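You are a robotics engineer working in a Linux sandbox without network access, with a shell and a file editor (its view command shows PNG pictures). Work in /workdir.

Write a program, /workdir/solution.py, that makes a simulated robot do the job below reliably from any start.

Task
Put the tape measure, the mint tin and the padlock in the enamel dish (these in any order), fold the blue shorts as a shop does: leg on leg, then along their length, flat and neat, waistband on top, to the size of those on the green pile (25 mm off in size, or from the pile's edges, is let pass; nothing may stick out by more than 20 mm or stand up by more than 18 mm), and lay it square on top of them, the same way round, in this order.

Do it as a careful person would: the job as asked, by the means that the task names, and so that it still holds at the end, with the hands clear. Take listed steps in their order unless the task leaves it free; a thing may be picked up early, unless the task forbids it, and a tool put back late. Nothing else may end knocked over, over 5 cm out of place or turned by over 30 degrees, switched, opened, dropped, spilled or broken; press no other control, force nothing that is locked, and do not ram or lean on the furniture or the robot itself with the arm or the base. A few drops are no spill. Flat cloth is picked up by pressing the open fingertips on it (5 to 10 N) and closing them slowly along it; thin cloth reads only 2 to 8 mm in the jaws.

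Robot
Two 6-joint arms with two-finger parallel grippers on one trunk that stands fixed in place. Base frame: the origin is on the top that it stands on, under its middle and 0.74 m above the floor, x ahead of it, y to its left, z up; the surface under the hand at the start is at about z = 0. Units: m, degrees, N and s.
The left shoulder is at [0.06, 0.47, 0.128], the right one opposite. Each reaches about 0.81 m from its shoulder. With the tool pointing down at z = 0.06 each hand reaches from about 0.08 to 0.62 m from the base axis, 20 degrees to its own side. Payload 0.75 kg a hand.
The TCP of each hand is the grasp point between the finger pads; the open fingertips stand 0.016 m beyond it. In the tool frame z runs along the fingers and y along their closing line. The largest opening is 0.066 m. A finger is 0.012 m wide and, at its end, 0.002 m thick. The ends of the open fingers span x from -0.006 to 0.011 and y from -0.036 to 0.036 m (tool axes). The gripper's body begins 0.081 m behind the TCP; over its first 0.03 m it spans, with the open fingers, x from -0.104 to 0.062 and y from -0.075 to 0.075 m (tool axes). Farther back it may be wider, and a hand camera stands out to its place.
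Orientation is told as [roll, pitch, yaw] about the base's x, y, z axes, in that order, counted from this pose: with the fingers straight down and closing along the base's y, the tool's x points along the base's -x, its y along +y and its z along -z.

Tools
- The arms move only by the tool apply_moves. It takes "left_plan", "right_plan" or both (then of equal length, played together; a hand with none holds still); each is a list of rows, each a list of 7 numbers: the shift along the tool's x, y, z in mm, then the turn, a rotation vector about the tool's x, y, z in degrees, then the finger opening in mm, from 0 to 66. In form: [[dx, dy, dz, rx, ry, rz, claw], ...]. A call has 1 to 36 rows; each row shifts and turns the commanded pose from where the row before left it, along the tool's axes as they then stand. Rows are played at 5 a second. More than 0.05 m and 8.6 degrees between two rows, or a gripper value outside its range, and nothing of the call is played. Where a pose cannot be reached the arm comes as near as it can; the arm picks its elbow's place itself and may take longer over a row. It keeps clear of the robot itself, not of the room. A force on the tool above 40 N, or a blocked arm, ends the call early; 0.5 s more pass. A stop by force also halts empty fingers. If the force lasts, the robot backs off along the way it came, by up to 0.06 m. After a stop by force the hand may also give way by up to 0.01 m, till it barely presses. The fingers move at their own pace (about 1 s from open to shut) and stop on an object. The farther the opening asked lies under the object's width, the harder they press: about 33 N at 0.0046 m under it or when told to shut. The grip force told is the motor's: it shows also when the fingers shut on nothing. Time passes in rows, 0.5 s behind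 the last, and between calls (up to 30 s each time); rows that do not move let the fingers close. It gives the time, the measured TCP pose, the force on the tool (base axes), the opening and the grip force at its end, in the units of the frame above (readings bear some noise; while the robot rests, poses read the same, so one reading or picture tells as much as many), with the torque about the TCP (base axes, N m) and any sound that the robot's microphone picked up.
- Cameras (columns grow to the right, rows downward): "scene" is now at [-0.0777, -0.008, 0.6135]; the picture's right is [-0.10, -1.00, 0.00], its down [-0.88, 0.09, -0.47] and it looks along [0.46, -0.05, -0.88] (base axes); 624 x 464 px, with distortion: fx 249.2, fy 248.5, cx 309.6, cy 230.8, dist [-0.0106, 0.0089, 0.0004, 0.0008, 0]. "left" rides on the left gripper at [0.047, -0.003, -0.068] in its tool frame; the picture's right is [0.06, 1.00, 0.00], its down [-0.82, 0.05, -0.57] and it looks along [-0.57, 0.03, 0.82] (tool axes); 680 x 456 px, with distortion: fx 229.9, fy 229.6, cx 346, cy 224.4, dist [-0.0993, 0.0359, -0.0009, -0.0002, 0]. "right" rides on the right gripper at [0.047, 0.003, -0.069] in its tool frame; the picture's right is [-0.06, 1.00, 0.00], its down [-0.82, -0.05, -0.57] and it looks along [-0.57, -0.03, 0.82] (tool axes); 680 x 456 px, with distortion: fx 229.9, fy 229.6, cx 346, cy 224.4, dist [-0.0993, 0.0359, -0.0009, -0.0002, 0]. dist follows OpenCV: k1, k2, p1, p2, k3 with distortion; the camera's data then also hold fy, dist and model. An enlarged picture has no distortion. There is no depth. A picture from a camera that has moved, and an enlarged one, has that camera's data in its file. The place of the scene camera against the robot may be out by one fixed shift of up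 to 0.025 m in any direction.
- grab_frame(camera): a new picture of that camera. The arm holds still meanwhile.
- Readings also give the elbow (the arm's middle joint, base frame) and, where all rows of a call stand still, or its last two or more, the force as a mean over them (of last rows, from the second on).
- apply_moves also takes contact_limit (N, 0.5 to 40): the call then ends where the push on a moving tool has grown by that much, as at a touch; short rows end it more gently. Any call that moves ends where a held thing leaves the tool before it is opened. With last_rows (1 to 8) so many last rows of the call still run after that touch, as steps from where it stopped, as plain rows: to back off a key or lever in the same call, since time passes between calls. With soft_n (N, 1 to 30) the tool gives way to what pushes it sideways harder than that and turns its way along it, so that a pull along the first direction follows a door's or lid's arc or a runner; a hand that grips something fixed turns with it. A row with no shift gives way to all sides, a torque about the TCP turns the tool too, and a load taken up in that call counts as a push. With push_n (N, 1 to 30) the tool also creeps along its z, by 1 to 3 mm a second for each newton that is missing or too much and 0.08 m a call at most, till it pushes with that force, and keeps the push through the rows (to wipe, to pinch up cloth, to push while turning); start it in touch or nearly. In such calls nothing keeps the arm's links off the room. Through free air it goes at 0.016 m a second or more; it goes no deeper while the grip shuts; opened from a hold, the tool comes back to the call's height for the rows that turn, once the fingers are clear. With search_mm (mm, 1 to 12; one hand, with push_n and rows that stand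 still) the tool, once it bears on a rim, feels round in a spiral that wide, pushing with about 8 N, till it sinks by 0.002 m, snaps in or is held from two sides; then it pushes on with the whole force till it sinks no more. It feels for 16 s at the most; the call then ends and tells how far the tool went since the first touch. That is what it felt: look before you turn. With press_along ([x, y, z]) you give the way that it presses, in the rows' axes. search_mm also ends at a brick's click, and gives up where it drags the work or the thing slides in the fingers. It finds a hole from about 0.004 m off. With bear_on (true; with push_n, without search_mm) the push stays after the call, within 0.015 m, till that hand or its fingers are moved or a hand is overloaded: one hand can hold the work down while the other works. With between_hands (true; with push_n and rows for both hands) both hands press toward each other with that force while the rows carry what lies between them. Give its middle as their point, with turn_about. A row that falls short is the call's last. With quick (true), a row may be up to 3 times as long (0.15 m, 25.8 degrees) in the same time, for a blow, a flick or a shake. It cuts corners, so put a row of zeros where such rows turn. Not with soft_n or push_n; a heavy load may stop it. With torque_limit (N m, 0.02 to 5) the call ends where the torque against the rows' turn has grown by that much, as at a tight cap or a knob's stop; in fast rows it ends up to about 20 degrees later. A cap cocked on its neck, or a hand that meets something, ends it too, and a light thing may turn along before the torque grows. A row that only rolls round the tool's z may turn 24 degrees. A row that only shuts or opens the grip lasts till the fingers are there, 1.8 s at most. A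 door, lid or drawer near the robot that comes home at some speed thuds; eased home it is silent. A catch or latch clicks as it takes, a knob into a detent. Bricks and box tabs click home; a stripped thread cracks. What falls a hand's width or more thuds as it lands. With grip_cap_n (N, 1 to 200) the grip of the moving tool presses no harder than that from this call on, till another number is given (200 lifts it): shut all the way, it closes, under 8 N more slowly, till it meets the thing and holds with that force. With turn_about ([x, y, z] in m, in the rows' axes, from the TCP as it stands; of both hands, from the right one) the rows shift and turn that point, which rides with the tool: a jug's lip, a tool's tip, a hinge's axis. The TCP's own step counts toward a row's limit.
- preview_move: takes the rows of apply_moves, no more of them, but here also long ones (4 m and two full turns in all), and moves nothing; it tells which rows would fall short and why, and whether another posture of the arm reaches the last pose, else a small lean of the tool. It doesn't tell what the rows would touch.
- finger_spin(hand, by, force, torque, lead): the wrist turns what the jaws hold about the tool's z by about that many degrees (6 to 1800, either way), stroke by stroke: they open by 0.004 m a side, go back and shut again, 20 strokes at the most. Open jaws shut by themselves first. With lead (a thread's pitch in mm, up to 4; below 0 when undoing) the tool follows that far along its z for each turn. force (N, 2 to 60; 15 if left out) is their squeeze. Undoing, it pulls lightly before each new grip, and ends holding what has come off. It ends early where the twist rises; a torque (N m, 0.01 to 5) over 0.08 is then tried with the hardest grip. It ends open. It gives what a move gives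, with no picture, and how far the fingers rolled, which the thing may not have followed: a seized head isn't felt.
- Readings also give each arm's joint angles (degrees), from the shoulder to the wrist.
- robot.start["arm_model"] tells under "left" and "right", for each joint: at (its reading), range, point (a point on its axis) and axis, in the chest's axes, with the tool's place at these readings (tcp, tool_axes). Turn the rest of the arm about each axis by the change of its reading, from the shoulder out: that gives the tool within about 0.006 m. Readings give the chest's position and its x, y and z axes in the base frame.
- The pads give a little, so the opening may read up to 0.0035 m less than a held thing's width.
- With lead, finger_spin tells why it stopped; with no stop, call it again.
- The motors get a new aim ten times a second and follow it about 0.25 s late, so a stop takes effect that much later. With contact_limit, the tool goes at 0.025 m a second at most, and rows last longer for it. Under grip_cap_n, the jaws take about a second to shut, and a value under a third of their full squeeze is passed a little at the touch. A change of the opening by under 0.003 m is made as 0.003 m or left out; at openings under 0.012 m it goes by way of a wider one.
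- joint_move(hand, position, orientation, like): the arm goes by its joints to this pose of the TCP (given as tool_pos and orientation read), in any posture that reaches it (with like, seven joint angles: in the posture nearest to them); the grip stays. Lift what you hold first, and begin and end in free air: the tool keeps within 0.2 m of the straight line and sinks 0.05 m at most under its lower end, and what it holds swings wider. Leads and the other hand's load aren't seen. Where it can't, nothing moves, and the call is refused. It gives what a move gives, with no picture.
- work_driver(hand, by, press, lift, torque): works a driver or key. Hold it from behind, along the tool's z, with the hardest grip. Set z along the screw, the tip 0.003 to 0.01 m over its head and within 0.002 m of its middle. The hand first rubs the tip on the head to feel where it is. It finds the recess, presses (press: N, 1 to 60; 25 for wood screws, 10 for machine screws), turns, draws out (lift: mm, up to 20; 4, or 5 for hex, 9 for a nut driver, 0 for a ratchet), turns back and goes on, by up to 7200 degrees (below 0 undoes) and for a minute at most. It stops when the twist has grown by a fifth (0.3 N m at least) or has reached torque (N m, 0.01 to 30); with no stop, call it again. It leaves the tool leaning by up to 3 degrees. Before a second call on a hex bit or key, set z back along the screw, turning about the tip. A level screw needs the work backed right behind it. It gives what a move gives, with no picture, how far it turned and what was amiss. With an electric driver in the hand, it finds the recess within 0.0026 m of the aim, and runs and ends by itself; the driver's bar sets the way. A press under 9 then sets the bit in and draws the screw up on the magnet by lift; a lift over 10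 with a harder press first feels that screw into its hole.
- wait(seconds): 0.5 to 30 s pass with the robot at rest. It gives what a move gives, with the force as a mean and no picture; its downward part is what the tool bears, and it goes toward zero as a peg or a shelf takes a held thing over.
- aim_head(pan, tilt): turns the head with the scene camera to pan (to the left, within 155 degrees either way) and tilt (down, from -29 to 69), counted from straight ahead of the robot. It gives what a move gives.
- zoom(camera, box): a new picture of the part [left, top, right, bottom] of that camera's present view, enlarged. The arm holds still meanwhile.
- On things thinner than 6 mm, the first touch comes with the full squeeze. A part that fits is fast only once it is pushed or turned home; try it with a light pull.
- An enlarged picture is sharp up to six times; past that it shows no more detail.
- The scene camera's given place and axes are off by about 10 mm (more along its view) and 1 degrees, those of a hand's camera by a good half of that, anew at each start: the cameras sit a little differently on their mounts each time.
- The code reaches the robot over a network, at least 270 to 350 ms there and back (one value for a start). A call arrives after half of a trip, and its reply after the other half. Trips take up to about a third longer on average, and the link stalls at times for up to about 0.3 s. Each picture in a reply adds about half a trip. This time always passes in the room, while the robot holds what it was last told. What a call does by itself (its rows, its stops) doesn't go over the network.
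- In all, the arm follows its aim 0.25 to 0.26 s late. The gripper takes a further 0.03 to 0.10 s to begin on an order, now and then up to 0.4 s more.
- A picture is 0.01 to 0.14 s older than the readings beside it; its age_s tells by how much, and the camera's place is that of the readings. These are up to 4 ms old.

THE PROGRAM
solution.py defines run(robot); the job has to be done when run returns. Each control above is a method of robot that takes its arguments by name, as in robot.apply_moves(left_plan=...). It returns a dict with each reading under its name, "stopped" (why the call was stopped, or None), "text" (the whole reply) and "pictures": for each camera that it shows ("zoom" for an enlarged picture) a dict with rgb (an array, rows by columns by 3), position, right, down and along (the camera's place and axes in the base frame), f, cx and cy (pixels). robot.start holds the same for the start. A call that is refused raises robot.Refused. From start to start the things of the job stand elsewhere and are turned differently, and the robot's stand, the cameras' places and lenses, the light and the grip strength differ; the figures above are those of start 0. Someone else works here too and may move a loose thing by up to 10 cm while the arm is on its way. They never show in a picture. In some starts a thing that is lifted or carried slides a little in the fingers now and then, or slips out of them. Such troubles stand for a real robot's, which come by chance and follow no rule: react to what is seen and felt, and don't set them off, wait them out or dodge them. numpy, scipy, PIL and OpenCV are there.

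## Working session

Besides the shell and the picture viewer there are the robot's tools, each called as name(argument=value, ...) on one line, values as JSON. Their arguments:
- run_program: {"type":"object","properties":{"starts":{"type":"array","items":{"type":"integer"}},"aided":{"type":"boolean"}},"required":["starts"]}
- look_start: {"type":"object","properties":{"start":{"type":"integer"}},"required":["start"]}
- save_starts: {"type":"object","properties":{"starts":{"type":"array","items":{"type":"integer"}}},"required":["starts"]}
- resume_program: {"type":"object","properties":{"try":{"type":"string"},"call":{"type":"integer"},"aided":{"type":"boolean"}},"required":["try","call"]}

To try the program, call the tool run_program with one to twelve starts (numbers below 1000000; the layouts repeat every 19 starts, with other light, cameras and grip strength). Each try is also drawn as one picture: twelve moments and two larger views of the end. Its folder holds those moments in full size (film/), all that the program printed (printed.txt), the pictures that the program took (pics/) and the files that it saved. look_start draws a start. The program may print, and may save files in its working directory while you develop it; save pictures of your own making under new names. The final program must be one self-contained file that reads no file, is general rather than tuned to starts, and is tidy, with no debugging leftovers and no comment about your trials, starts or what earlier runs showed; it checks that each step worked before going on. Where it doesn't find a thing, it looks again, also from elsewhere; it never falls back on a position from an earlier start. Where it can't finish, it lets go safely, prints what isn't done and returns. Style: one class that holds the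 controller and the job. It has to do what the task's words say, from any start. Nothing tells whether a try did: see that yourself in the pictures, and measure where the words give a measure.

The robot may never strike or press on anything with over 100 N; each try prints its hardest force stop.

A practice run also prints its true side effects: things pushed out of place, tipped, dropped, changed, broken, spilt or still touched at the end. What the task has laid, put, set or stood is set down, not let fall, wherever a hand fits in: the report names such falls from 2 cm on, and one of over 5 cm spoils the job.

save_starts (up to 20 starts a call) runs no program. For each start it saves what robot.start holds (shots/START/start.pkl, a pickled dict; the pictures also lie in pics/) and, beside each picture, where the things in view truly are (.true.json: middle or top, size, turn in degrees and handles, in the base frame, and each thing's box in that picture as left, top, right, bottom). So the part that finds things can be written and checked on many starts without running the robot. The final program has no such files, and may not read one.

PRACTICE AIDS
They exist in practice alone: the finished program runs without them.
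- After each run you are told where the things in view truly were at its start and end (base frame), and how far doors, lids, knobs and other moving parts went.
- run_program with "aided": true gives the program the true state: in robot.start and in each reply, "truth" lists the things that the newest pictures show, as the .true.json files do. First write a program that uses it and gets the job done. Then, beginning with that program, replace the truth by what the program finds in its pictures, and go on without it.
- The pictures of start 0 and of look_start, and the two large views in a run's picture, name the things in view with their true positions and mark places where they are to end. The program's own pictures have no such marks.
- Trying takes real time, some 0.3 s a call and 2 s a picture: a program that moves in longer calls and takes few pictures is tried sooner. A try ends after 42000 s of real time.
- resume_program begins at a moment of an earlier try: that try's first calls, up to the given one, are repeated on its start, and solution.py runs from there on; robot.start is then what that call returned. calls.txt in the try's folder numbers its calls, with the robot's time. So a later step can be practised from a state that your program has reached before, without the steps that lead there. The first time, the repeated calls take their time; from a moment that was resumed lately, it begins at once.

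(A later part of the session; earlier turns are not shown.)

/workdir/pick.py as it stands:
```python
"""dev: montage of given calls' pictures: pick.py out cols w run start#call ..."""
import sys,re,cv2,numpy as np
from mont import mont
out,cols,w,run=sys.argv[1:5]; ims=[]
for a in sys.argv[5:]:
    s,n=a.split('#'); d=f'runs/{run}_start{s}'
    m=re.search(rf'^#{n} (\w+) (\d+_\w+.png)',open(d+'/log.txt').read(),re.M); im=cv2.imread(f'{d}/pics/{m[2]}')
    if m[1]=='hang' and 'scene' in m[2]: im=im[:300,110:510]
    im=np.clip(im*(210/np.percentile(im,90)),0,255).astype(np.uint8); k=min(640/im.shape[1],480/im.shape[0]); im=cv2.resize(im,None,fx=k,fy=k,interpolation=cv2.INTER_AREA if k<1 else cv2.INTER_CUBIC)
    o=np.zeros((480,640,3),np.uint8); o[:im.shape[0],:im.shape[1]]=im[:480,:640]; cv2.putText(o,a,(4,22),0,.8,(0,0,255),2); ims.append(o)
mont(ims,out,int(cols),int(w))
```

```bash
cd /workdir && cat src/40_cloth.py
```

```text
    # ---- Handling cloth ----

    def holds(self, hand):
        return self.claw[hand] == 0 and self.width(hand) > 0.0003

    def tip(self, hand):
        point, axes = self.aim[hand]
        return point + TIP * axes[:, 2]

    def floor(self, point):
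        """The height of what the cloth lies on at a point."""
        return PILE_TOP if depth_in(placed(FOLDED, self.pile), point) > -0.008 else 0.0

    def can_pinch(self, hand, point):
        """Whether a point is within reach, on the table and clear of the dish and the robot."""
        return (distance(point, SHOULDER[hand][:2]) < 0.74 and 0.05 < point[0] < self.far_edge - 0.02
                and min(distance(point, SHOULDER[h][:2]) for h in HANDS) > 0.15
                and distance(point, 0) > 0.11 and self.inset(point, self.dish) < -0.03)

    def bend(self, hand, point, axes):
        """How far the wrist is bent downward, in radians."""
        twist, bend = self.joints(hand, point, axes)[3:5]
        return bend * np.cos(twist)

    def easy(self, hand, point, axes):
        """Whether the arm reaches a pose with its wrist well bent, so that it cannot flip."""
        return self.slack(hand, point, axes) > 0.002 and 0.3 < self.bend(hand, point, axes) < 2.0

    def reaching(self, hand, tip, axes, lean=0):
        """The pose with the fingertips at a point, leaned outward from these axes as nearly as wanted."""
        out = self.outward(hand, tip)
        turns = [tool_axes(0, a, out) @ FINGERS_DOWN @ axes for a in sorted(range(0, 126, 3), key=lambda a: abs(a - lean))]
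        poses = [(tip - TIP * turn[:, 2], turn) for turn in turns]
        farthest = max((pose for pose in poses if self.bend(hand, *pose) > 0.13),
                       key=lambda pose: self.slack(hand, *pose), default=poses[0])
        return next((pose for pose in poses if self.easy(hand, *pose)), farthest)

    def level_pinch(self, hand, tip, yaw, pitch=0, roll=0):
        """The pose nearest to this yaw and pitch that puts both fingertips down about a point."""
        out = self.outward(hand, tip)
        for turn in out + np.linspace(1, 0, 16) * np.clip(wrap(yaw - out), -135, 135):
            for slant in sorted(range(0, 49, 3), key=lambda a: abs(a - pitch)):
                axes = self.pitched(turn, slant, roll * (1 - slant / 48))
                if self.easy(hand, tip - TIP * axes[:, 2], axes):
                    return tip - TIP * axes[:, 2], axes
        return self.reaching(hand, tip, tool_axes(out), 48)

    def yaw(self, hand):
        """The turn of a hand about the vertical, apart from its lean."""
        quaternion = Rot.from_matrix(self.aim[hand][1] @ FINGERS_DOWN).as_quat()
        return wrap(2 * bearing(quaternion[[3, 2]]))

    @staticmethod
    def lean_apart(tips):
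        """The lean that keeps the grippers' bodies clear of each other."""
        return min(220 * (0.32 - distance(*tips)), 39) if len(tips) == 2 else 0

    def holding_at(self, stop):
        """The leg that takes the hands to {hand: (fingertip point, yaw)}."""
        lean = self.lean_apart([tip for tip, _ in stop.values()])
        return {h: (*self.reaching(h, np.array(tip), tool_axes(yaw), lean), None) for h, (tip, yaw) in stop.items()}

    def carry(self, *legs, speed=0.22, **options):
        """Move with the cloth in hand, and make sure that it still is."""
        arrived = self.move(*[leg | {"speed": speed} for leg in legs], **options)
        if not all(self.holds(h) for h in HANDS if h in legs[0]):
            raise Setback("the cloth slipped")
        if not arrived:
            raise Setback(self.reading["stopped"] or "an arm fell short")

    def follow_push(self, hand, way):
        """Bring the aim up to date after the hand has crept along a direction."""
        point = self.pose(hand)[0]
        lead = self.aim[hand][0] - point
        self.aim[hand] = (point + np.clip(lead + (0.004 - lead @ way) * way, -0.011, 0.011), self.aim[hand][1])

    def edge_grip(self, hand, point, deep, yaw=None):
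        """A grip with one finger on each side of an edge; deep is the bearing into the cloth."""
        near = self.outward(hand, point) if yaw is None else yaw
        yaw = near + wrap(deep + 90 - near, 180)
        return Grip(point + (BITE - CLOSING_SHIFT) * heading(deep), yaw, np.sign(wrap(deep - yaw)))

    def pinch(self, grips, opening=38, thickness=0.004, pitch=0):
        """Press the open fingertips on the cloth at {hand: grip} and shut them; False if one is empty."""
        poses = {}
        for hand, (point, yaw, side) in grips.items():
            tip = at(point - 0.002 * heading(self.outward(hand, point)), self.floor(point) + thickness)
            poses[hand] = self.level_pinch(hand, tip, yaw, pitch, -7 * side)
        above = {h: (point + 0.05 * UP - 0.034 * axes[:, 2], axes, opening) for h, (point, axes) in poses.items()}
        down = {h: (point, None, None) for h, (point, _) in poses.items()}
        if not self.move(*self.leaving(grips), above | {"speed": 0.24}, down | {"speed": 0.14}):
            raise Setback("the way to the cloth was blocked")
        press = unit(sum(-UP @ axes for _, axes in poses.values()))
        together = all(-UP @ axes @ press > 0.96 for _, axes in poses.values())
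        for hands in [list(grips)] if together else [[h] for h in grips]:
            press = unit(sum(-UP @ poses[h][1] for h in hands))
            shut = {h: (poses[h][0] + CLOSING_SHIFT * grips[h].side * at(poses[h][1][:, 1], 0), None, 0) for h in hands}
            if self.move({h: (None, None, None) for h in hands} | {"rows": 2},
                         shut | {"rows": 3 if grips[hands[0]].side else 1}, push_n=7, press_along=press.tolist()):
                for hand in hands:
                    self.follow_push(hand, poses[hand][1] @ press)
            else:
                self.move({h: (None, None, 0) for h in hands})
        return all(self.holds(h) for h in grips)

    def take(self, grips, edge, opening=38, **how):
        """Pinch the cloth; a hand that comes up empty tries again, farther inside the outline."""
        for wider in (0, 6, 12):
            if self.pinch(grips, opening + wider, **how):
                return
            steps = 0.008 * heading(np.arange(0, 360, 15)).T
            grips = {h: grip._replace(point=max(grip.point + steps, key=lambda p: depth_in(edge, p)))
                     for h, grip in grips.items() if not self.holds(h)}
        raise Setback("the fingers came up empty")

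    def release(self, ways):
        """Open the fingers and draw them off the cloth's edge along {hand: bearing}."""
        away = {h: (self.aim[h][0] + at(0.025 * heading(way), 0.010), None, None) for h, way in ways.items()}
        self.move({h: (None, None, 22) for h in ways}, away | {"speed": 0.07})
        self.park(*ways)

    def let_go(self):
        """Lay whatever cloth is still held up across the middle of the table and clear the hands away."""
        holding = [h for h in HANDS if self.holds(h) and self.tip(h)[2] > 0.15][:1]
        self.park(*[h for h in HANDS if h not in holding])
        for hand in holding:
            route = [(0.36, -0.06, 0.62), (0.35, 0.06, 0.34), (0.30, 0.17, 0.05)]
            self.move(*[self.holding_at({hand: ((x, SPREAD_LANE + y * SIDE[hand], z), -70 * SIDE[hand])})
                        for x, y, z in route])
            self.park(hand)

    # ---- Seeing cloth ----

    def edge_in(self, pic):
        """The outline of the largest blue patch, taken to lie on the table and over the pile."""
        shapes = outlines(colour_mask(pic["rgb"], "blue"))
        if not shapes or area(shapes[0]) < 400:
            return None
        pile, points = placed(FOLDED, self.pile), on_plane(pic, shapes[0], 0.005)
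        for z in np.linspace(0, PILE_TOP, 7)[1:]:
            raised = on_plane(pic, shapes[0], z + 0.005)
            borne = np.array([depth_in(pile, p) > 1.3 * (z - PILE_TOP) - 0.015 for p in raised])
            points[borne] = raised[borne]
        return resampled(ndimage.gaussian_filter1d(points, 1.2, axis=0, mode="wrap"))

    def survey(self):
        """The outline of the blue shorts."""
        for _ in range(2):
            edge = self.edge_in(self.frame("scene"))
            if edge is not None:
                low, high = edge.min(0) - 0.04, edge.max(0) + 0.04
                middle = (low + high) / 2
                edge = self.edge_in(self.look(at(middle, self.floor(middle)), *(high - low) / 2))
            if edge is not None:
                return edge
            self.let_go()
        raise Unfinished("the blue shorts were not found")

    def find_pile(self):
        """The place of the green pile, from the far and near rims of its silhouette."""
        for look in range(2):
            pic = self.look((0.37, 0.50, 0), 0.25, 0.33) if look == 0 else self.frame("scene")
            shapes = outlines(colour_mask(pic["rgb"], "olive"))
            if shapes and area(on_plane(pic, shapes[0])) > 0.6 * area(FOLDED):
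                break
        else:
            raise Unfinished("the green pile was not found")
        ways = heading(np.arange(0, 360, 10))
        reach = np.minimum(*[(on_plane(pic, shapes[0], z) @ ways).max(0) for z in (0.004, PILE_TOP - 0.003)])
        (origin, yaw), _ = fit_shape(resampled(on_plane(pic, shapes[0], PILE_TOP / 2)), FOLDED)
        fit = least_squares(lambda p: (placed(FOLDED, (p[:2], p[2])) @ ways).max(0) - reach, [*origin, yaw],
                            loss="soft_l1", f_scale=0.003, x_scale=[0.01, 0.01, 3])
        self.pile = fit.x[:2], fit.x[2]

    @staticmethod
    def stitching(pic, edge, deep):
        """How clearly the waistband's two rows of stitches run beside each point of an edge."""
        shade = np.log(cv2.GaussianBlur(pic["raw"]["rgb"].astype(np.float32).mean(2), (0, 0), 0.9) + 5)
        strip = np.array([[(a, b) for b in np.arange(-0.021, 0.022, 0.0015)] for a in np.arange(0, 0.070, 0.001)])
        best = np.zeros(len(edge))
        for turn in (-14, -7, 0, 7, 14):
            across = turned(deep, turn)
            grid = edge[:, None, None] + np.einsum("abk,nkj->nabj", strip, np.stack([across, turned(across, 90)], 1))
            pixels = project(pic, np.insert(grid, 2, 0.005, axis=3))
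            tone = ndimage.map_coordinates(shade, pixels.T[::-1], order=1, mode="nearest").reshape(grid.shape[:3])
            tone = ndimage.uniform_filter1d(tone, 5, axis=2)
            before, after = np.roll(tone, 3, 1), np.roll(tone, -3, 1)
            groove = np.clip(np.minimum(before, after) - tone, -0.01, 0.04)
            groove[ndimage.maximum_filter1d(abs(before - after), 7, axis=1) > 0.22] = -0.01
            line = ndimage.maximum_filter1d(groove, 3, axis=1).mean(2)
            line -= np.maximum(np.median(line[:, 8:64], axis=1), 0)[:, None]
            second = ndimage.maximum_filter1d(line, 13, axis=1)
            best = np.maximum(best, np.minimum(line[:, 9:26], second[:, 39:56]).max(1))
        return best

    def stitching_along(self, edge):
        """Look closely for stitches along all of an edge."""
        score, deep, unseen = np.zeros(len(edge)), inward(edge, 5), np.ones(len(edge), bool)
        while unseen.sum() > 12:
            rest = edge[unseen]
            first = rest[np.argmax(rest[:, 1])]
            part = unseen & (abs(edge - first) < (0.26, 0.26)).all(1)
            covered = np.vstack([edge[part], edge[part] + 0.06 * deep[part]])
            low, high = covered.min(0) - 0.02, covered.max(0) + 0.02
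            score[part] = self.stitching(self.look(at((low + high) / 2, 0), *(high - low) / 2), edge[part], deep[part])
            unseen &= ~part
        return score

    def find_waistband(self, edge):
        """The two ends of the straight stretch of the outline along which the waistband runs."""
        size = len(edge)
        total = np.cumsum(np.tile(np.minimum(self.stitching_along(edge), 0.016) - 0.007, 2))
        merit, first, count = max((total[i + n] - total[i], i, n) for i in range(size) for n in range(10, 100))
        if merit < 0.15:
            return None
        edge = np.roll(edge, size // 2 - first - count // 2, 0)
        seed = edge[size // 2 - count // 2:][:count]
        own = within(edge, (seed.mean(0), bearing(seed[count // 2:].mean(0) - seed[:count // 2].mean(0))))
        stretches = ndimage.label(abs(own[:, 1]) < 0.04)[0]
        straight = stretches == stretches[size // 2]
        return [edge[straight][np.argmax(own[straight] @ (end, -1))] for end in (-1, 1)]

    # ---- Spreading ----

    def abreast(self, x, z, span, lane=SPREAD_LANE):
        return self.holding_at({h: ((x, lane + SIDE[h] * span / 2, z), -90 * SIDE[h]) for h in HANDS})

    def span(self):
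        return distance(*map(self.tip, HANDS))

    def stretch(self, *legs):
        """Carry the cloth while the hands creep apart until it is taut."""
        turns = [(h, leg[h][1]) for leg in legs for h in HANDS]
        apart = unit(sum(SIDE[h] * axes[1] for h, axes in turns))
        self.carry(*legs, push_n=TENSION, press_along=apart.tolist())
        for hand in HANDS:
            self.follow_push(hand, self.aim[hand][1] @ apart)

    def hang(self):
        """Raise both hands and part them until the cloth is taut; gives how far it hangs down."""
        x, z = 0.40, 0.52
        rise = {h: (at(self.tip(h), 0.14), self.yaw(h)) for h in HANDS}
        self.carry(self.holding_at(rise), self.abreast(x, z, self.span()))
        for gain in (0.055, 0.10, 0.14, 0.14):
            before = self.span()
            gain = min(gain, WIDEST - before)
            if gain > 0.03:
                self.stretch(self.abreast(x, z, before) | {"rows": gain / (CREEP * TENSION * ROW_S)})
            if self.span() < before + 0.75 * gain:
                break
        pic, drops = self.frame("scene"), np.arange(0, LENGTH - 0.012, 0.005)
        across = SPREAD_LANE + np.linspace(-0.4, 0.4, 21) * self.span()
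        pixels = project(pic, [(x, y, z - drop) for y in across for drop in drops])
        blue = ndimage.map_coordinates(colour_mask(pic["rgb"], "blue"), pixels.T[::-1], order=0)
        return drops[blue.reshape(len(across), -1).any(0)].max(initial=0.2)

    def lay_out(self, drop):
        """Sweep the hanging cloth onto the table, drawing it toward the robot."""
        span, near = self.span(), np.clip(0.54 - drop, NEAR, 0.18)
        far = min(0.61, near + drop + 0.16)
        route = [(far, drop + 0.03), (far - 0.05, drop - 0.01), (far - 0.13, drop - 0.04), (near + 0.09, 0.10)]
        self.carry(*[self.abreast(x, z, span) for x, z in route], self.abreast(near, 0.015, min(span, 0.52)))
        self.park(*HANDS)

    def lay_flat(self):
        """Lower the shorts by the waist behind the table and draw them over its edge, which opens the legs."""
        span, lane, edge = self.span(), self.folding_lane(), self.far_edge
        self.carry(self.abreast(0.68, 0.50, span - 0.02, 0), self.abreast(edge + 0.10, 0.30, span - 0.02, 0),
                   self.abreast(edge + 0.06, 0.07, span - 0.01, lane))
        self.stretch(*[self.abreast(x, z, span, lane) for x, z in COMB(edge)])
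        self.carry(*[self.abreast(x, z, self.span(), lane) for x, z in [(NEAR + 0.08, 0.11), (NEAR, 0.009)]])
        self.park(*HANDS)

    def share_out(self, points):
        """Two points as a grip for each hand, facing each other; None if the hands cannot take them."""
        for left, right in sorted([points, points[::-1]], key=lambda pair: pair[1][1]):
            if self.can_pinch("left", left) and self.can_pinch("right", right) and unit(left - right)[1] > -0.3:
                return {"left": Grip(left, bearing(right - left)), "right": Grip(right, bearing(left - right))}
        return None

    def end_grips(self, ends):
        """Grips just inside both ends of a run of the outline, or as near to them as the hands reach."""
        along, length = bearing(ends[1] - ends[0]), distance(*ends)
        for first, last in sorted(product(np.arange(0.02, 0.2, 0.03), repeat=2), key=sum):
            grips = self.share_out(placed([(first, 0.02), (length - last, 0.02)], (ends[0], along)))
            if grips and length - first - last > 0.11:
                return grips
        return None

    def wide_grips(self, edge, band):
        """Grips far apart: on the legs if the waistband shows, else across the table or aslant."""
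        deep = inward(edge, 8)[::3]
        spots = edge[::3]
        inside = spots + deep * (0.03 + 0.016 * np.maximum(-deep[:, :1], 0))
        apart = distance(spots[:, None], spots)
        if band:
            bonus = distance(spots[:, None], np.linspace(*band)).min(1)
            merit = apart + 1.2 * (bonus[:, None] + bonus)
        elif self.last_hold:
            merit = apart + 4 * spots[:, :1]
        else:
            merit = (spots @ heading(75))[:, None] + spots @ heading(-75)
        reached = np.array([any(self.can_pinch(h, p) for h in HANDS) and depth_in(edge, p) > 0.018 for p in inside])
        pairs = np.argwhere(reached[:, None] & reached & (apart > 0.17))
        return next(filter(None, (self.share_out(inside[pair]) for pair in sorted(pairs, key=lambda p: -merit[p[0], p[1]]))), None)

    def fetch(self, edge):
        """Bring cloth that only one hand reaches back to the middle of the table."""
        spots = [(h, p) for h in HANDS for p in edge + 0.04 * inward(edge, 8) if self.can_pinch(h, p)]
        if not spots:
            raise Unfinished("the blue shorts are out of reach")
        hand, point = min(spots, key=lambda spot: distance(spot[1], (0.33, 0.1 * SIDE[spot[0]])))
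        self.take({hand: Grip(point, self.outward(hand, point))}, edge, opening=50, thickness=0.012)
        self.carry(self.holding_at({hand: (at(point, 0.3), self.yaw(hand))}))
        self.let_go()

    def spread(self, edge):
        """One round of taking a better hold, letting the shorts hang out and laying them down.

        A hold by both legs leaves the waistband flat at the far side, and a hold by its ends lays all flat.
        """
        nearly_flat = area(edge) > 0.78 * area(FLAT) and fit_shape(edge, FLAT)[1] < 0.11
        if nearly_flat or self.last_hold == "waist":
            band = [edge[np.argmax(edge @ (-1, 0.6 * side))] for side in (1, -1)]
        else:
            band = area(edge) > 0.27 * area(FLAT) and self.find_waistband(edge)
        enough = 0.17 if self.last_hold == "legs" else 0.27
        grips = (nearly_flat or band and (band[1] - band[0])[1] > enough) and self.end_grips(band)
        hold = "waist" if grips else "legs" if band else "any"
        grips, self.last_hold = grips or self.wide_grips(edge, band), None
        if not grips:
            return self.fetch(edge)
        self.take(grips, edge, pitch=self.lean_apart([grip.point for grip in grips.values()]),
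                  **({"opening": 44} if hold == "waist" else {"opening": 54, "thickness": 0.010}))
        drop = self.hang()
        if hold == "waist" and 0.27 < self.span() < 0.41 and drop > 0.42:
            self.lay_flat()
        else:
            self.lay_out(drop)
        self.last_hold = hold

    # ---- Folding and stacking ----

    def folding_lane(self):
        """Where the middle of the shorts is to lie, so that no pinch falls on the pile's side."""
        return 0.135 if self.floor((NEAR + FOLD_AT - 0.016, 0.37)) else 0.11

    @staticmethod
    def sides_at(edge, place, along):
        """How far to the right and to the left the cloth reaches, this far from the waist."""
        own = within(edge, place)
        across = own[abs(own[:, 0] - along) < 0.008, 1]
        if not len(across):
            raise Setback("the shorts do not lie as expected")
        return across.min(), across.max()

    def side_points(self, edge, place, along):
        """The points of the right and the left edge, this far from the waist."""
        return placed([(along, across) for across in self.sides_at(edge, place, along)], place)

    def fold_legs(self, edge, place):
        """Turn the right half over onto the left one, in a low arc that bows toward the hems."""
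        for thigh in np.arange(0.42, 0.24, -0.01):
            seams = self.side_points(edge, place, thigh)
            if distance(seams[0], SHOULDER["left"][:2]) < 0.742:
                break
        own = within(edge, place)
        corners = placed([own[np.argmax(own @ (-1, 0.6 * side))] + (0.012, 0) for side in (-1, 1)], place)
        grips = {"left": self.edge_grip("left", seams[0], place[1] + 50),
                 "right": self.edge_grip("right", corners[0], place[1] + 60, 0)}
        self.take(grips, edge)
        starts = {h: (self.tip(h), self.aim[h][1]) for h in HANDS}
        ends = {"left": (seams[1] + BITE * heading(place[1] - 55), tool_axes(place[1] + 35, 30, place[1] - 55)),
                "right": (corners[1] + BITE * heading(place[1] - 55), tool_axes(place[1] + 30))}
        legs = []
        for angle in np.linspace(0, np.pi, 7)[1:]:
            share, leg = (1 - np.cos(angle)) / 2, {}
            for hand in HANDS:
                (start, axes), (goal, last_axes) = starts[hand], ends[hand]
                goal = at(goal, self.floor(goal) + 0.014)
                bow = at(0.10 * heading(place[1]), 0.01 + 0.12 * distance(start, goal))
                turn = Rot.from_rotvec(share * Rot.from_matrix(last_axes @ axes.T).as_rotvec()).as_matrix()
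                leg[hand] = (*self.reaching(hand, start + share * (goal - start) + np.sin(angle) * bow, turn @ axes), None)
            legs.append(leg)
        self.carry(*legs, speed=0.17)
        self.release({h: place[1] + 100 for h in HANDS})

    def plan_pull(self, place, grips):
        """The cost, grip and path of the best way to pull the folded shorts onto the pile."""
        plans = []
        for grip in grips:
            start, goal = placed(grip, place), placed(grip, self.pile)
            ahead = bearing(grip - DRAG_CENTRE)
            for bow in np.linspace(-0.24, 0.24, 7):
                path = [(start + goal) / 2 + bow * turned(goal - start, 90), goal]
                misses = placed(FOLDED, dragged(place, grip, path)) - placed(FOLDED, self.pile)
                path[1] = goal - (misses.min(0) + misses.max(0)) / 2
                cost = distance(placed(FOLDED, dragged(place, grip, path)), placed(FOLDED, self.pile)).max()
                for count, (a, b) in enumerate(zip([start] + path, path)):
                    lag = abs(wrap(bearing(b - a) - ahead - dragged(place, grip, path[:count])[1]))
                    cost += distance(a, b) * (0.05 + 0.02 * (lag / 55) ** 6)
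                plans.append((cost, grip, path))
        return min(plans, key=lambda plan: plan[0])

    def plan_landing(self, grips):
        """Where both hands can lay the folded shorts with their leading corners on the pile."""
        plans = []
        for out, reach, yaw in product(range(54, 63), (0.76, 0.79), range(-25, 11, 3)):
            place = SHOULDER["right"][:2] + reach * heading(out) - turned(grips["right"], yaw), yaw
            first = {h: placed(grips[h] - (FOLD_AT + RUN_UP, 0), place) for h in HANDS}
            hanging = placed(np.linspace((-RUN_UP, 0), (-RUN_UP, FOLDED[:, 1].max())), place)
            if (first["right"][0] > 0.115 and distance(first["right"], SHOULDER["right"][:2]) < 0.78
                    and distance(first["left"], SHOULDER["left"][:2]) > 0.16
                    and distance(hanging, SHOULDER["left"][:2]).min() > 0.11):
                short = np.maximum(0.03 - within(placed(FOLDED[[1, 4, 6]], place), self.pile)[:, 1], 0)
                plans.append((self.plan_pull(place, PULLS)[0] + 0.4 * short.sum(), place))
        return min(plans, key=lambda plan: plan[0])[1]

    def fold_across(self, edge, place):
        """Lift the shorts by the line of the second fold and lay them doubled, partly on the pile."""
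        right, left = self.sides_at(edge, place, FOLD_AT)
        grips = {"right": np.array([FOLD_AT, BITE]), "left": np.array([FOLD_AT, left - right - BITE - 0.004])}
        landing = self.plan_landing(grips)
        ends = placed([(FOLD_AT, left - 0.004), (FOLD_AT, right)], place)
        self.take({h: self.edge_grip(h, end, place[1] - 90 * SIDE[h], 0) for h, end in zip(HANDS, ends)},
                  edge, opening=44, thickness=0.005)

        def over(spot, back, z):
            return {h: (*self.reaching(h, at(placed(grips[h] - (back, 0), spot), z),
                                       tool_axes(spot[1], 25, spot[1] - 90 * SIDE[h])), None) for h in HANDS}

        self.carry(over(place, 0.01, 0.15), over(place, 0.10, FOLD_AT + 0.07), speed=0.18)
        self.carry(over(landing, FOLD_AT + RUN_UP, FOLD_AT + 0.05), over(landing, FOLD_AT - 0.04, FOLD_AT),
                   over(landing, 0.05, 0.09), over(landing, 0, PILE_TOP + 0.014), speed=0.16)
        self.release({h: landing[1] + 90 * SIDE[h] for h in HANDS})

    def square_up(self, edge, place):
        """Pull the folded shorts onto the pile by the side seams of the legs, which lie undermost."""
        _, grip, path = self.plan_pull(place, PULLS)
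        rim = self.side_points(edge, place, grip[0])[1]
        self.take({"left": self.edge_grip("left", rim, place[1] - 97)}, edge, opening=44, thickness=0.005)
        legs = []
        for count, point in enumerate([placed(grip, place)] + path):
            yaw = dragged(place, grip, path[:count])[1] - 7
            legs.append({"left": (*self.reaching("left", at(point, PILE_TOP + 0.014), tool_axes(yaw, 20, yaw - 90)), None)})
        self.carry(*legs, speed=0.08)
        self.release({"left": self.pile[1] + 90})

    def advance(self):
        """Look at the shorts and do the next thing that they need; True once they lie on the pile."""
        edge = self.survey()
        place, misfit = fit_shape(edge, FOLDED)
        if misfit < 0.04:
            if distance(placed(FOLDED, place), placed(FOLDED, self.pile)).max() < 0.018:
                return True
            return self.square_up(edge, place)
        place, misfit = fit_shape(edge, LEG_ON_LEG)
        if misfit < 0.045:
            return self.fold_across(edge, place)
        place, misfit = fit_shape(edge, FLAT)
        if misfit < 0.05:
            return self.fold_legs(edge, place)
        return self.spread(edge)

    def stack_shorts(self):
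        self.find_pile()
        for _ in range(30):
            try:
                if self.advance():
                    return
            except Setback as setback:
                print(f"Looking at the shorts again: {setback}.")
                self.let_go()
        raise Unfinished("the shorts did not come out neat")

    def run(self):
        steps = {"the things into the dish": self.fill_dish, "the shorts folded and on the pile": self.stack_shorts}
        try:
            self.calibrate()
            for name, step in list(steps.items()):
                step()
                del steps[name]
        except (Unfinished, self.robot.Refused) as problem:
            self.let_go()
            print(f"Not done: {', '.join(steps)} ({problem}).")
```

```bash
cd /workdir && cat src/10_head.py src/20_ctrl.py
```

```text
"""Put three small things in the dish, then spread, fold and stack the blue shorts."""
from collections import namedtuple
from itertools import product

import cv2
import numpy as np
from scipy import ndimage
from scipy.optimize import least_squares
from scipy.spatial import cKDTree
from scipy.spatial.transform import Rotation as Rot

HANDS = ("left", "right")
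SIDE = {"left": 1, "right": -1}
OTHER = {"left": "right", "right": "left"}
SHOULDER = {h: np.array([0.06, 0.47 * SIDE[h], 0.128]) for h in HANDS}
UPPER_ARM, FOREARM, WRIST = 0.3058, 0.300, 0.200
FINGERS_DOWN = np.diag([-1.0, 1.0, -1.0])
TIP = 0.016
UP = np.array([0.0, 0.0, 1.0])
ROW_S = 0.2
REST_POSTURE = {"left": [-49, -20, 0, 110, 0, 92, -80], "right": [-11, -19, 0, 97, 0, 103, -42]}

# Colour, size (across the grip, along it, height) and corner radius.
DISH_SIZE, DISH_FLOOR = (0.160, 0.125, 0.025), 0.004
LOOKS = {
    "padlock": ("yellow", (0.036, 0.032, 0.016), 0.003),
    "mint tin": ("mint", (0.036, 0.058, 0.018), 0.005),
    "tape measure": ("yellow", (0.046, 0.046, 0.020), 0.012),
    "dish": ("red", DISH_SIZE, 0.025),
}
# Places in the dish: along it, across it, and the direction of the grip.
SLOTS = {"padlock": (-0.016, -0.027, 90), "mint tin": (0.041, 0.0, 0), "tape measure": (-0.030, 0.024, 0)}

# Outlines of the shorts, counted from the middle of the waist: along the legs, and to the left.
LENGTH = 0.48
SIDE_SEAM = np.array([(0, 0.187), (0.045, 0.187), (0.085, 0.212), (0.16, 0.244), (0.22, 0.263),
                      (0.278, 0.278), (0.36, 0.293), (LENGTH, 0.308)])
INSEAM = np.array([(LENGTH, 0.05), (0.29, 0)])
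LEG_ON_LEG = np.vstack([SIDE_SEAM, INSEAM, (0, 0)])
FLAT = np.vstack([LEG_ON_LEG[:-1], LEG_ON_LEG[-3::-1] * (1, -1)])
FOLDED_LENGTH = 0.278
FOLDED = np.array([(0, 0), (0, 0.193), (0.045, 0.193), (0.083, 0.212), (0.088, 0.315), (0.22, 0.298),
                   (FOLDED_LENGTH, 0.280), (FOLDED_LENGTH, 0)])
PILE_TOP = 0.032
EDGE_STEP = 0.004
FOLD_AT = 0.270
# How much of an edge the fingers take, and how far the hand follows while they close.
BITE, CLOSING_SHIFT = 0.020, 0.013
RUN_UP = 0.025
PULLS = np.array([(0.12, 0.290), (0.17, 0.283), (0.22, 0.274)])
DRAG_CENTRE = np.array([0.138, 0.11])
# Where the hands end when they lay the shorts out.
NEAR, SPREAD_LANE = 0.135, 0.04
# The pull that stretches them, how fast each newton of it parts the hands, and the widest hold.
TENSION, CREEP, WIDEST = 7, 0.0056, 0.56
COMB = lambda edge: [(edge - 0.05, 0.04), (edge - 0.16, 0.10), (0.32, 0.18)]

# Where to pinch, the hand's turn, and the side of its closing line on which the cloth lies (0 for both).
Grip = namedtuple("Grip", "point yaw side", defaults=[0])


class Unfinished(Exception):
    """A step of the job cannot be completed."""


class Setback(Exception):
    """A move with the cloth went wrong, and it has to be looked at again."""


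def unit(v):
    v = np.asarray(v, float)
    return v / max(np.linalg.norm(v), 1e-12)


def heading(degrees):
    return np.array([np.cos(np.radians(degrees)), np.sin(np.radians(degrees))])


def bearing(v):
    return np.degrees(np.arctan2(v[1], v[0]))


def wrap(degrees, period=360):
    return (degrees + period / 2) % period - period / 2


def turned(points, degrees):
    c, s = heading(degrees)
    return np.asarray(points, float) @ np.array([[c, s], [-s, c]])


def at(xy, z):
    return np.array([xy[0], xy[1], z], float)


def tool_axes(yaw, lean=0.0, toward=0.0):
    """Fingers down and turned by yaw, then leaned so that they point toward a bearing."""
    axis = at(heading(toward - 90), 0)
    turn = Rot.from_rotvec(np.radians(lean) * axis) * Rot.from_euler("z", yaw, degrees=True)
    return turn.as_matrix() @ FINGERS_DOWN


def project(pic, points):
    local = (np.reshape(points, (-1, 3)) - pic["position"]) @ pic["axes"].T
    flat = local[:, :2] / np.maximum(local[:, 2:], 1e-3)
    r2 = np.minimum((flat ** 2).sum(1, keepdims=True), 9)
    return flat * (1 + pic["dist"][0] * r2 + pic["dist"][1] * r2 ** 2) * pic["focal"] + pic["centre"]


def on_plane(pic, pixels, z=0.0):
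    """Where the rays through these pixels meet the level z."""
    bent = flat = (np.reshape(pixels, (-1, 2)) - pic["centre"]) / pic["focal"]
    for _ in range(6):
        r2 = (flat ** 2).sum(1, keepdims=True)
        flat = bent / (1 + pic["dist"][0] * r2 + pic["dist"][1] * r2 ** 2)
    rays = np.c_[flat, np.ones(len(flat))] @ pic["axes"]
    return (pic["position"] + rays * ((z - pic["position"][2]) / rays[:, 2])[:, None])[:, :2]


def colour_mask(rgb, colour):
    """Pixels of a colour, in a picture that is balanced so that the table is white."""
    r, g, b = np.moveaxis(rgb + 0.02, -1, 0)
    rules = {
        "blue": lambda: (b > 1.33 * r) & (b > 1.12 * g),
        "red": lambda: (r > 1.7 * g) & (g < 1.45 * b),
        "yellow": lambda: (r > 1.9 * b) & (g > 1.5 * b) & (r > g),
        "mint": lambda: (g > 1.35 * r) & (g > 0.97 * b) & (b > r),
        "olive": lambda: (g > 1.17 * b) & (g > 1.02 * r) & (r > b),
        "table": lambda: (g > 0.55) & (abs(r - b) < 0.2 * g),
    }
    return cv2.morphologyEx(rules[colour]().astype(np.uint8), cv2.MORPH_OPEN, np.ones((3, 3)))


def outlines(mask):
    """Outer contours of a mask, the largest first."""
    found = cv2.findContours(mask, cv2.RETR_EXTERNAL, cv2.CHAIN_APPROX_NONE)[0]
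    return [c[:, 0] for c in sorted(found, key=cv2.contourArea, reverse=True) if len(c) > 12]


def area(points):
    return cv2.contourArea(np.float32(points))


def centroid(outline):
    moments = cv2.moments(np.float32(outline) * 1000)
    return np.array([moments["m10"], moments["m01"]]) / max(moments["m00"], 1) / 1000


def depth_in(outline, point):
    """How far a point lies inside an outline; negative outside it."""
    return cv2.pointPolygonTest(np.float32(outline), (float(point[0]), float(point[1])), True)


def distance(a, b):
    return np.linalg.norm(np.subtract(a, b), axis=-1)


def placed(points, place):
    """Points of a thing's own frame in the base frame; place is its origin and turn."""
    return place[0] + turned(points, place[1])


def within(points, place):
    return turned(np.subtract(points, place[0]), -place[1])


def resampled(outline):
    """An outline as evenly spaced points, counterclockwise."""
    closed = np.vstack([outline, outline[:1]])
    run = np.r_[0, np.cumsum(distance(closed[1:], closed[:-1]))]
    points = np.array([np.interp(np.arange(0, run[-1], EDGE_STEP), run, c) for c in closed.T]).T
    return points if cv2.contourArea(np.float32(points), True) > 0 else points[::-1]


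def inward(edge, span):
    """For each point of an edge, the direction into the shape."""
    chord = np.roll(edge, -span, 0) - np.roll(edge, span, 0)
    return turned(chord / np.maximum(distance(chord, 0), 1e-9)[:, None], 90)


def fit_shape(edge, shape):
    """The place of a shape that suits an edge best, and the widest gaps that remain."""
    model = resampled(shape)
    model_tree, edge_tree = cKDTree(model), cKDTree(edge)
    fits = []
    for yaw in (-30, 0, 30):
        place = centroid(edge) - turned(centroid(model), yaw), yaw
        for _ in range(16):
            (out, nearest), (back, seen) = model_tree.query(within(edge, place)), edge_tree.query(placed(model, place))
            gaps, own, real = np.r_[out, back], np.r_[model[nearest], model], np.r_[edge, edge[seen]]
            weight = 1 / (0.005 + gaps)
            own_mean, real_mean = weight @ own / weight.sum(), weight @ real / weight.sum()
            m = (own - own_mean).T * weight @ (real - real_mean)
            yaw = bearing((m[0, 0] + m[1, 1], m[0, 1] - m[1, 0]))
            place = real_mean - turned(own_mean, yaw), yaw
        fits.append((gaps.mean(), place, np.percentile(gaps, 97)))
    return min(fits, key=lambda fit: fit[0])[1:]


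def dragged(place, grip, path):
    """Where the folded shorts come to lie if their point grip is pulled along a path."""
    arm = grip - DRAG_CENTRE
    trail = (arm @ arm + 0.11 ** 2) / np.linalg.norm(arm)
    point, yaw = placed(grip, place), place[1]
    for goal in path:
        lag = np.radians(wrap(bearing(goal - point) - bearing(arm) - yaw))
        yaw += np.degrees(lag - 2 * np.arctan(np.tan(lag / 2) * np.exp(-distance(goal, point) / trail)))
        point = goal
    return point - turned(grip, yaw), yaw


class Job:
    """The controller of both arms and the job that it does."""

    def __init__(self, robot):
        self.robot = robot
        self.reading = robot.start
        self.aim = {h: self.pose(h) for h in HANDS}
        self.claw = {h: 1000 * self.width(h) for h in HANDS}
        self.camera_error = np.zeros(6)
        self.overview = None
        self.far_edge = None
        self.dish = None
        self.pile = None
        self.last_hold = None

    # ---- Arms ----

    def pose(self, hand):
        turn = Rot.from_euler("xyz", self.reading[hand + "_orientation"], degrees=True)
        return np.array(self.reading[hand + "_tool_pos"]), turn.as_matrix() @ FINGERS_DOWN

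    def width(self, hand):
        return self.reading[hand + "_grip_width"]

    @staticmethod
    def outward(hand, point):
        return bearing(np.asarray(point)[:2] - SHOULDER[hand][:2])

    def natural(self, hand, point, lean=0.0):
        out = self.outward(hand, point)
        return tool_axes(out, lean, out)

    @staticmethod
    def joints(hand, point, axes):
        """Joint angles in radians, counted from the arm stretched straight up."""
        wrist = point - WRIST * axes[:, 2] - SHOULDER[hand]
        span = np.clip(np.linalg.norm(wrist), 0.05, UPPER_ARM + FOREARM - 1e-6)
        elbow = np.pi - np.arccos((UPPER_ARM ** 2 + FOREARM ** 2 - span ** 2) / (2 * UPPER_ARM * FOREARM))
        lift = np.arctan2(np.hypot(*wrist[:2]), wrist[2]) - np.arcsin(FOREARM * np.sin(elbow) / span)
        swing = np.arctan2(wrist[1], wrist[0])
        m = Rot.from_euler("ZY", [swing, lift + elbow]).as_matrix().T @ axes
        return np.array([swing, lift, elbow, np.arctan2(m[1, 2], m[0, 2]),
                         np.arccos(np.clip(m[2, 2], -1, 1)), np.arctan2(m[2, 1], -m[2, 0])])

    @staticmethod
    def slack(hand, point, axes):
        """How much farther the arm could stretch in this pose."""
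        return UPPER_ARM + FOREARM - 0.010 - np.linalg.norm(point - WRIST * axes[:, 2] - SHOULDER[hand])

    @staticmethod
    def pitched(yaw, pitch, roll=0.0):
        return tool_axes(yaw, pitch, yaw) @ Rot.from_euler("x", roll, degrees=True).as_matrix()

    def lean_to_reach(self, hand, point, yaw, most_pitch):
        """The least pitch about the closing line, and roll across it, that reach a point."""
        leans = sorted(((pitch, roll) for pitch in range(-most_pitch, most_pitch + 1, 4) for roll in range(-20, 21, 2)),
                       key=lambda lean: abs(lean[0]) + 6 * abs(lean[1]))
        return next((lean for lean in leans if self.slack(hand, point, self.pitched(yaw, *lean)) > 0), None)

    def play(self, paths, **options):
        """Send paths of (point, axes, claw) as rows; False if the robot stopped them."""
        for first in range(0, len(next(iter(paths.values()))), 36):
            plans = {}
            for hand, path in paths.items():
                plans[hand + "_plan"] = rows = []
                for point, axes, claw in path[first:first + 36]:
                    last, last_axes = self.aim[hand]
                    turn = Rot.from_matrix(last_axes.T @ axes).as_rotvec(degrees=True)
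                    row = [*(1000 * (point - last) @ last_axes), *turn, np.clip(claw, 0, 66)]
                    rows.append([float(v) for v in row])
                    self.aim[hand], self.claw[hand] = (point, axes), claw
            self.reading = self.robot.apply_moves(**plans, **options)
            if self.reading["stopped"] or "out of reach" in self.reading["text"]:
                for hand in paths:
                    self.aim[hand] = self.pose(hand)
                return False
        return True

    def move(self, *legs, **options):
        """Go through legs of {hand: (point, axes, claw)}, where None keeps a value.

        A leg may also give its "speed" and its least number of "rows".
        """
        hands = [h for h in HANDS if any(h in leg for leg in legs)]
        state = {h: (*self.aim[h], self.claw[h]) for h in hands}
        paths = {h: [] for h in hands}
        for leg in legs:
            goal = {h: [old if new is None else np.asarray(new, float)
                        for old, new in zip(state[h], leg.get(h, [None] * 3))] for h in hands}
            turn = {h: Rot.from_matrix(goal[h][1] @ state[h][1].T).as_rotvec() for h in hands}
            rows = leg.get("rows", 1)
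            for h in hands:
                rows = max(rows, np.linalg.norm(goal[h][0] - state[h][0]) / (leg.get("speed", 0.2) * ROW_S),
                           np.degrees(np.linalg.norm(turn[h])) / 7)
            for t in np.linspace(0, 1, int(np.ceil(rows)) + 1)[1:]:
                for h in hands:
                    point, axes, claw = state[h]
                    point, axes = point + t * (goal[h][0] - point), Rot.from_rotvec(t * turn[h]).as_matrix() @ axes
                    point = point + min(self.slack(h, point, axes), 0) * unit(point - WRIST * axes[:, 2] - SHOULDER[h])
                    paths[h].append((point, axes, claw + t * (goal[h][2] - claw)))
            state = goal
        return self.play(paths, **options)

    def step(self, hand, point=None, axes=None, claw=None, **leg):
        return self.move({hand: (point, axes, claw), **leg})

    def rest_pose(self, hand):
        point = np.array([0.22, 0.66, 0.24] if hand == "left" else [0.30, -0.52, 0.30])
        return point, tool_axes(-30 * SIDE[hand])

    def leaving(self, hands):
        """The legs in which the hands let go of any cloth and rise."""
        loosen = {h: (None, None, 36) for h in hands if self.claw[h] == 0}
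        rise = {h: (at(self.aim[h][0], max(self.aim[h][0][2], 0.13)), None, None) for h in hands}
        return [loosen, rise] if loosen else [rise]

    def park(self, *hands):
        """Raise the hands and take them out of the scene camera's view of the table."""
        self.move(*self.leaving(hands))
        for hand in hands:
            point, axes = self.rest_pose(hand)
            turn = Rot.from_matrix(axes @ FINGERS_DOWN).as_euler("xyz", degrees=True)
            try:
                self.reading = self.robot.joint_move(hand=hand, position=point.tolist(), orientation=turn.tolist(),
                                                     like=REST_POSTURE[hand])
                self.aim[hand] = self.pose(hand) if self.reading["stopped"] else (point, axes)
            except self.robot.Refused:
                self.step(hand, point, axes)

    # ---- Cameras ----

    def picture(self, raw, scene=True):
        """A picture with its camera model, corrected by the calibration."""
        error = self.camera_error if scene else np.zeros(6)
        axes = np.array([raw["right"], raw["down"], raw["along"]], float)
        return {"raw": raw, "position": raw["position"] + error[:3],
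                "axes": Rot.from_rotvec(error[3:]).apply(axes),
                "focal": np.array([raw["f"], raw.get("fy", raw["f"])]),
                "centre": np.array([raw["cx"], raw["cy"]]), "dist": raw.get("dist", np.zeros(5))}

    def balanced(self, pic):
        """Add the picture's colours, scaled so that the table in it is white."""
        rgb = cv2.GaussianBlur(pic["raw"]["rgb"].astype(np.float32), (0, 0), 0.8)
        sample = rgb[::3, ::3].reshape(-1, 3)
        least = sample.min(1)
        pale = (least > 0.7 * np.percentile(least, 97)) & (sample.max(1) < 250)
        pic["rgb"] = rgb / np.maximum(np.median(sample[pale] if pale.any() else sample, axis=0), 1)
        return pic

    def frame(self, camera):
        raw = self.robot.grab_frame(camera=camera)["pictures"][camera]
        return self.balanced(self.picture(raw, camera == "scene"))

    def look(self, centre, half_x, half_y):
        """An enlarged scene picture of the level rectangle around a point."""
        corners = [np.add(centre, (a * half_x, b * half_y, 0)) for a in (-1, 1) for b in (-1, 1)]
        pixels = project(self.overview, corners)
        size = np.array(self.overview["raw"]["rgb"].shape[1::-1])
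        low = np.clip(pixels.min(0), 0, size - 40)
        high = np.clip(pixels.max(0), low + 40, size)
        reply = self.robot.zoom(camera="scene", box=[int(v) for v in (*low, *high)])
        return self.balanced(self.picture(reply["pictures"]["zoom"]))

    def sight_fingertip(self, hand):
        """The picture, place and pixel of the shut fingers' outermost corner, if it shows clearly."""
        point, axes = self.pose(hand)
        pic = self.look(point, 0.10, 0.11)
        bright = pic["rgb"].max(2)
        dark = (bright < 1.5 * np.percentile(bright, 12)).astype(np.uint8)
        shapes = outlines(cv2.morphologyEx(dark, cv2.MORPH_OPEN, np.ones((3, 3))))
        if not shapes:
            return None
        corners = np.array([point + axes @ (x, y, TIP) for x in (-0.006, 0.006) for y in (-0.002, 0.002)])
        pixels = project(pic, corners)
        along = unit(pixels.mean(0) - project(pic, point)[0])
        scale = pic["focal"][0] / np.linalg.norm(point - pic["position"])
        edge = shapes[0][np.linalg.norm(shapes[0] - pixels.mean(0), axis=1) < 0.06 * scale]
        if not len(edge):
            return None
        reach = edge @ along
        pixel = edge[reach > reach.max() - 0.0007 * scale].mean(0)
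        ring = pixel + 0.010 * scale * np.array([heading(a) for a in range(0, 360, 6)])
        around = ndimage.map_coordinates(bright, ring.T[::-1], order=1, mode="nearest")
        if not 0.08 < np.mean(around < 1.8 * np.percentile(bright, 12)) < 0.36:
            return None
        return pic["raw"], corners[np.argmax(pixels @ along)], pixel

    def calibrate(self):
        """Find where the scene camera truly is, from the fingertips at known places."""
        self.reading = self.robot.aim_head(pan=5, tilt=52)
        self.overview = self.frame("scene")
        spots = [(0.45, 0.16, 0.125, 0), (0.50, 0.42, 0.09, 0), (0.33, 0.36, 0.11, 0), (0.12, 0.17, 0.125, 38),
                 (0.40, 0.25, 0.15, 0), (0.42, 0.48, 0.12, 0), (0.14, 0.24, 0.14, 30)]
        sightings = []

        def misses(error):
            self.camera_error = error
            seen = [on_plane(self.picture(raw), pixel, p[2])[0] - p[:2] for raw, p, pixel in sightings]
            return np.r_[np.ravel(seen) / 0.003, error / 0.015]

        for count, (x, y, z, lean) in enumerate(spots, 1):
            places = {h: np.array([x, y * SIDE[h], z]) for h in HANDS}
            self.move({h: (p, self.natural(h, p, lean), 0) for h, p in places.items()})
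            sightings += filter(None, [self.sight_fingertip(h) for h in HANDS])
            if count >= 4:
                fit = least_squares(misses, np.zeros(6), loss="soft_l1")
                agreeing = np.sum(np.linalg.norm(misses(fit.x)[:-6].reshape(-1, 2), axis=1) < 2.5)
                if agreeing >= 7:
                    break
        if agreeing < 4:
            raise Unfinished("the scene camera could not be calibrated")
        self.park(*HANDS)
        self.overview = self.frame("scene")
        self.far_edge = self.find_far_edge()

    def find_far_edge(self):
        xs, ys = np.arange(0.45, 0.85, 0.002), np.arange(-0.45, 0.6, 0.02)
        pixels = project(self.overview, [(x, y, 0) for x in xs for y in ys])
        pale = ndimage.map_coordinates(self.overview["rgb"].min(2), pixels.T[::-1], order=1, mode="nearest")
        profile = np.percentile(pale.reshape(len(xs), -1), 70, axis=1)
        return xs[np.argmin(np.gradient(ndimage.gaussian_filter1d(profile, 2)))]
```

```bash
cd /workdir && cat lab2.py dev.py show.sh ed.py; ls sim; ls runs | tail -5
```

```text
import sys; sys.path.insert(0,'/workdir')
from dev import *
class Dev(Job):
    def carry(s,*a,**k):
        try: super().carry(*a,**k)
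        finally:
            hs=[h for h in HANDS if h in a[0]]; m=np.mean([s.tip(h) for h in hs],0); s.look(m-(0,0,m[2]/2),.25,.28)
    def lab(s):
        for shape,action in((FLAT,s.fold_legs),(LEG_ON_LEG,s.fold_across),(FOLDED,s.square_up),(FOLDED,None)):
            edge=s.survey(); place,m=fit_shape(edge,shape); log('== fit',place,m,area(edge)/area(shape))
            if m>.07: return
            if action: action(edge,place)
        log('err',distance(placed(FOLDED,place),placed(FOLDED,s.pile)).max())
trace(Dev,'plan_landing')
def run(robot):
    try: resume(Dev,robot,'015_start62',102).lab()
    except Exception: log(traceback.format_exc()); print(traceback.format_exc()[-300:])
"""dev wrapper: logs calls, truth and method results"""
import sys, time, pickle, numpy as np, functools, traceback, os
np.set_printoptions(precision=4,suppress=True,linewidth=220,legacy='1.25')
from job import *
class Spy:
    def __init__(s,robot):
        s._r=robot; s.Refused=robot.Refused; s.start=robot.start; s.t0=time.time(); s.n=0; s.truth={}; s.f=open('calls.pkl','wb'); s.job=None; s.t=0
        s._truth(s.start)
    def _truth(s,r):
        for t in r.get('truth',[]):
            if t['name']!='folded green shorts' or t['centre'][2]>.016: s.truth[t['name']]=t
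    def __getattr__(s,name):
        def call(**kw):
            r=getattr(s._r,name)(**kw); s.n+=1; s._truth(r); s.t=r.get('time',s.t)
            pics=sorted(p for p in os.listdir('pics') if p.endswith('png')) if r['pictures'] else []
            pickle.dump(dict(n=s.n,name=name,kw=kw,reply={k:v for k,v in r.items() if k!='pictures'},aim=dict(s.job.aim),state={k:v for k,v in vars(s.job).items() if k not in("robot","reading","overview")},pic=pics[-1] if pics else None,cam=s.job.camera_error),s.f); s.f.flush()
            who=[f.name for f in traceback.extract_stack() if f.filename.endswith(('job.py','solution.py')) and f.name not in('move','play','step','look','frame')][-1]
            if name=='apply_moves':
                for h in HANDS:
                    if h+'_plan' in kw:
                        p=np.array(r[h+'_tool_pos'])
                        log(f"#{s.n} {r['time']:.1f}|{time.time()-s.t0:.0f} {who} {h[0]} p={np.round(p,3)} e={np.round((p-s.job.aim[h][0])*1000)} F={r[h+'_contact_force']} w={r[h+'_grip_width']*1000:.1f}",r['stopped'] or '')
            elif pics:
                t=s.truth.get('blue shorts'); s.pic=pics[-1]
                log(f"#{s.n} {who} {pics[-1]}",(t['own_corners'],t['neck'],t['lies_open'],t['top_z']) if t and t['top_z']!=.089 else '')
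            return r
        return call
LOG=None
def log(*a):
    global LOG
    LOG=LOG or open('log.txt','w'); print(*a,file=LOG,flush=True)
def trace(cls,*names):
    for n in names:
        def w(f,n=n):
            @functools.wraps(f)
            def g(self,*a,**k):
                r=f(self,*a,**k); log('  >',n,[x for x in a if isinstance(x,str)],str(r)[:300].replace('\n',' ')); return r
            return g
        setattr(cls,n,w(getattr(cls,n)))
def make(cls,robot):
    spy=Spy(robot); j=cls(spy); spy.job=j; j.start_no=int(os.getcwd().split('start')[-1].split('_')[0]); return j
def calls(d):
    out=[]
    with open(d+'/calls.pkl','rb') as f:
        while True:
            try: out.append(pickle.load(f))
            except EOFError: return out
def resume(cls,robot,d,n):
    j=make(cls,robot); j.robot.n=n; c=[c for c in calls('/workdir/runs/'+d) if c['n']==n][0]
    vars(j).update(c['state'])
    if c['name']=='joint_move': h=c['kw']['hand']; j.aim[h]=j.rest_pose(h)
    j.overview=j.frame('scene'); return j
# show.sh [DIR]: log and close-ups of a lab run
export OMP_NUM_THREADS=1; date; d=${1:-$(ls -d runs/0* | tail -1)}; r=${d#runs/}; s=${d##*start}
grep -vE "park|scene.png" $d/log.txt | sed -E 's/ +/ /g; s/array//g' | cut -c1-190
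python pick.py v/a.png 4 480 ${r%%_*} $(grep -E "^#[0-9]+ \w+ [0-9]+_(zoom|left|right).png" $d/log.txt | sed -E "s/^#([0-9]+).*/$s#\1/")
def sub(f,*pairs):
    s=open(f).read()
    for a,b in zip(pairs[::2],pairs[1::2]):
        assert s.count(a)==1,(s.count(a),a)
        s=s.replace(a,b)
    open(f,'w').write(s)
def between(f,a,b,new):
    s=open(f).read(); i=s.index(a); k=s.index(b,i+1) if b else len(s)
    open(f,'w').write(s[:i]+new+s[k:])
cloth.py
e1.py
e2.py
e3.py
f1.py
f2.py
fake.py
g1.py
g2.py
heaps
jit.py
lab.py
packet.npy
s2_0.npy
s2_1.npy
s2_2.npy
s2_3.npy
s3_0.npy
s3_1.npy
s3_2.npy
s3_3.npy
s4_0.npy
s4_1.npy
s4_2.npy
s4_3.npy
s6_0.npy
s6_1.npy
s6_2.npy
s6_3.npy
smoke.py
t1.py
t2.py
t3.py
t4.py
t5.py
t6.py
t7.py
t8.py
u1.py
015_start69
015_start71
015_start75
016_start62
017_start62
```

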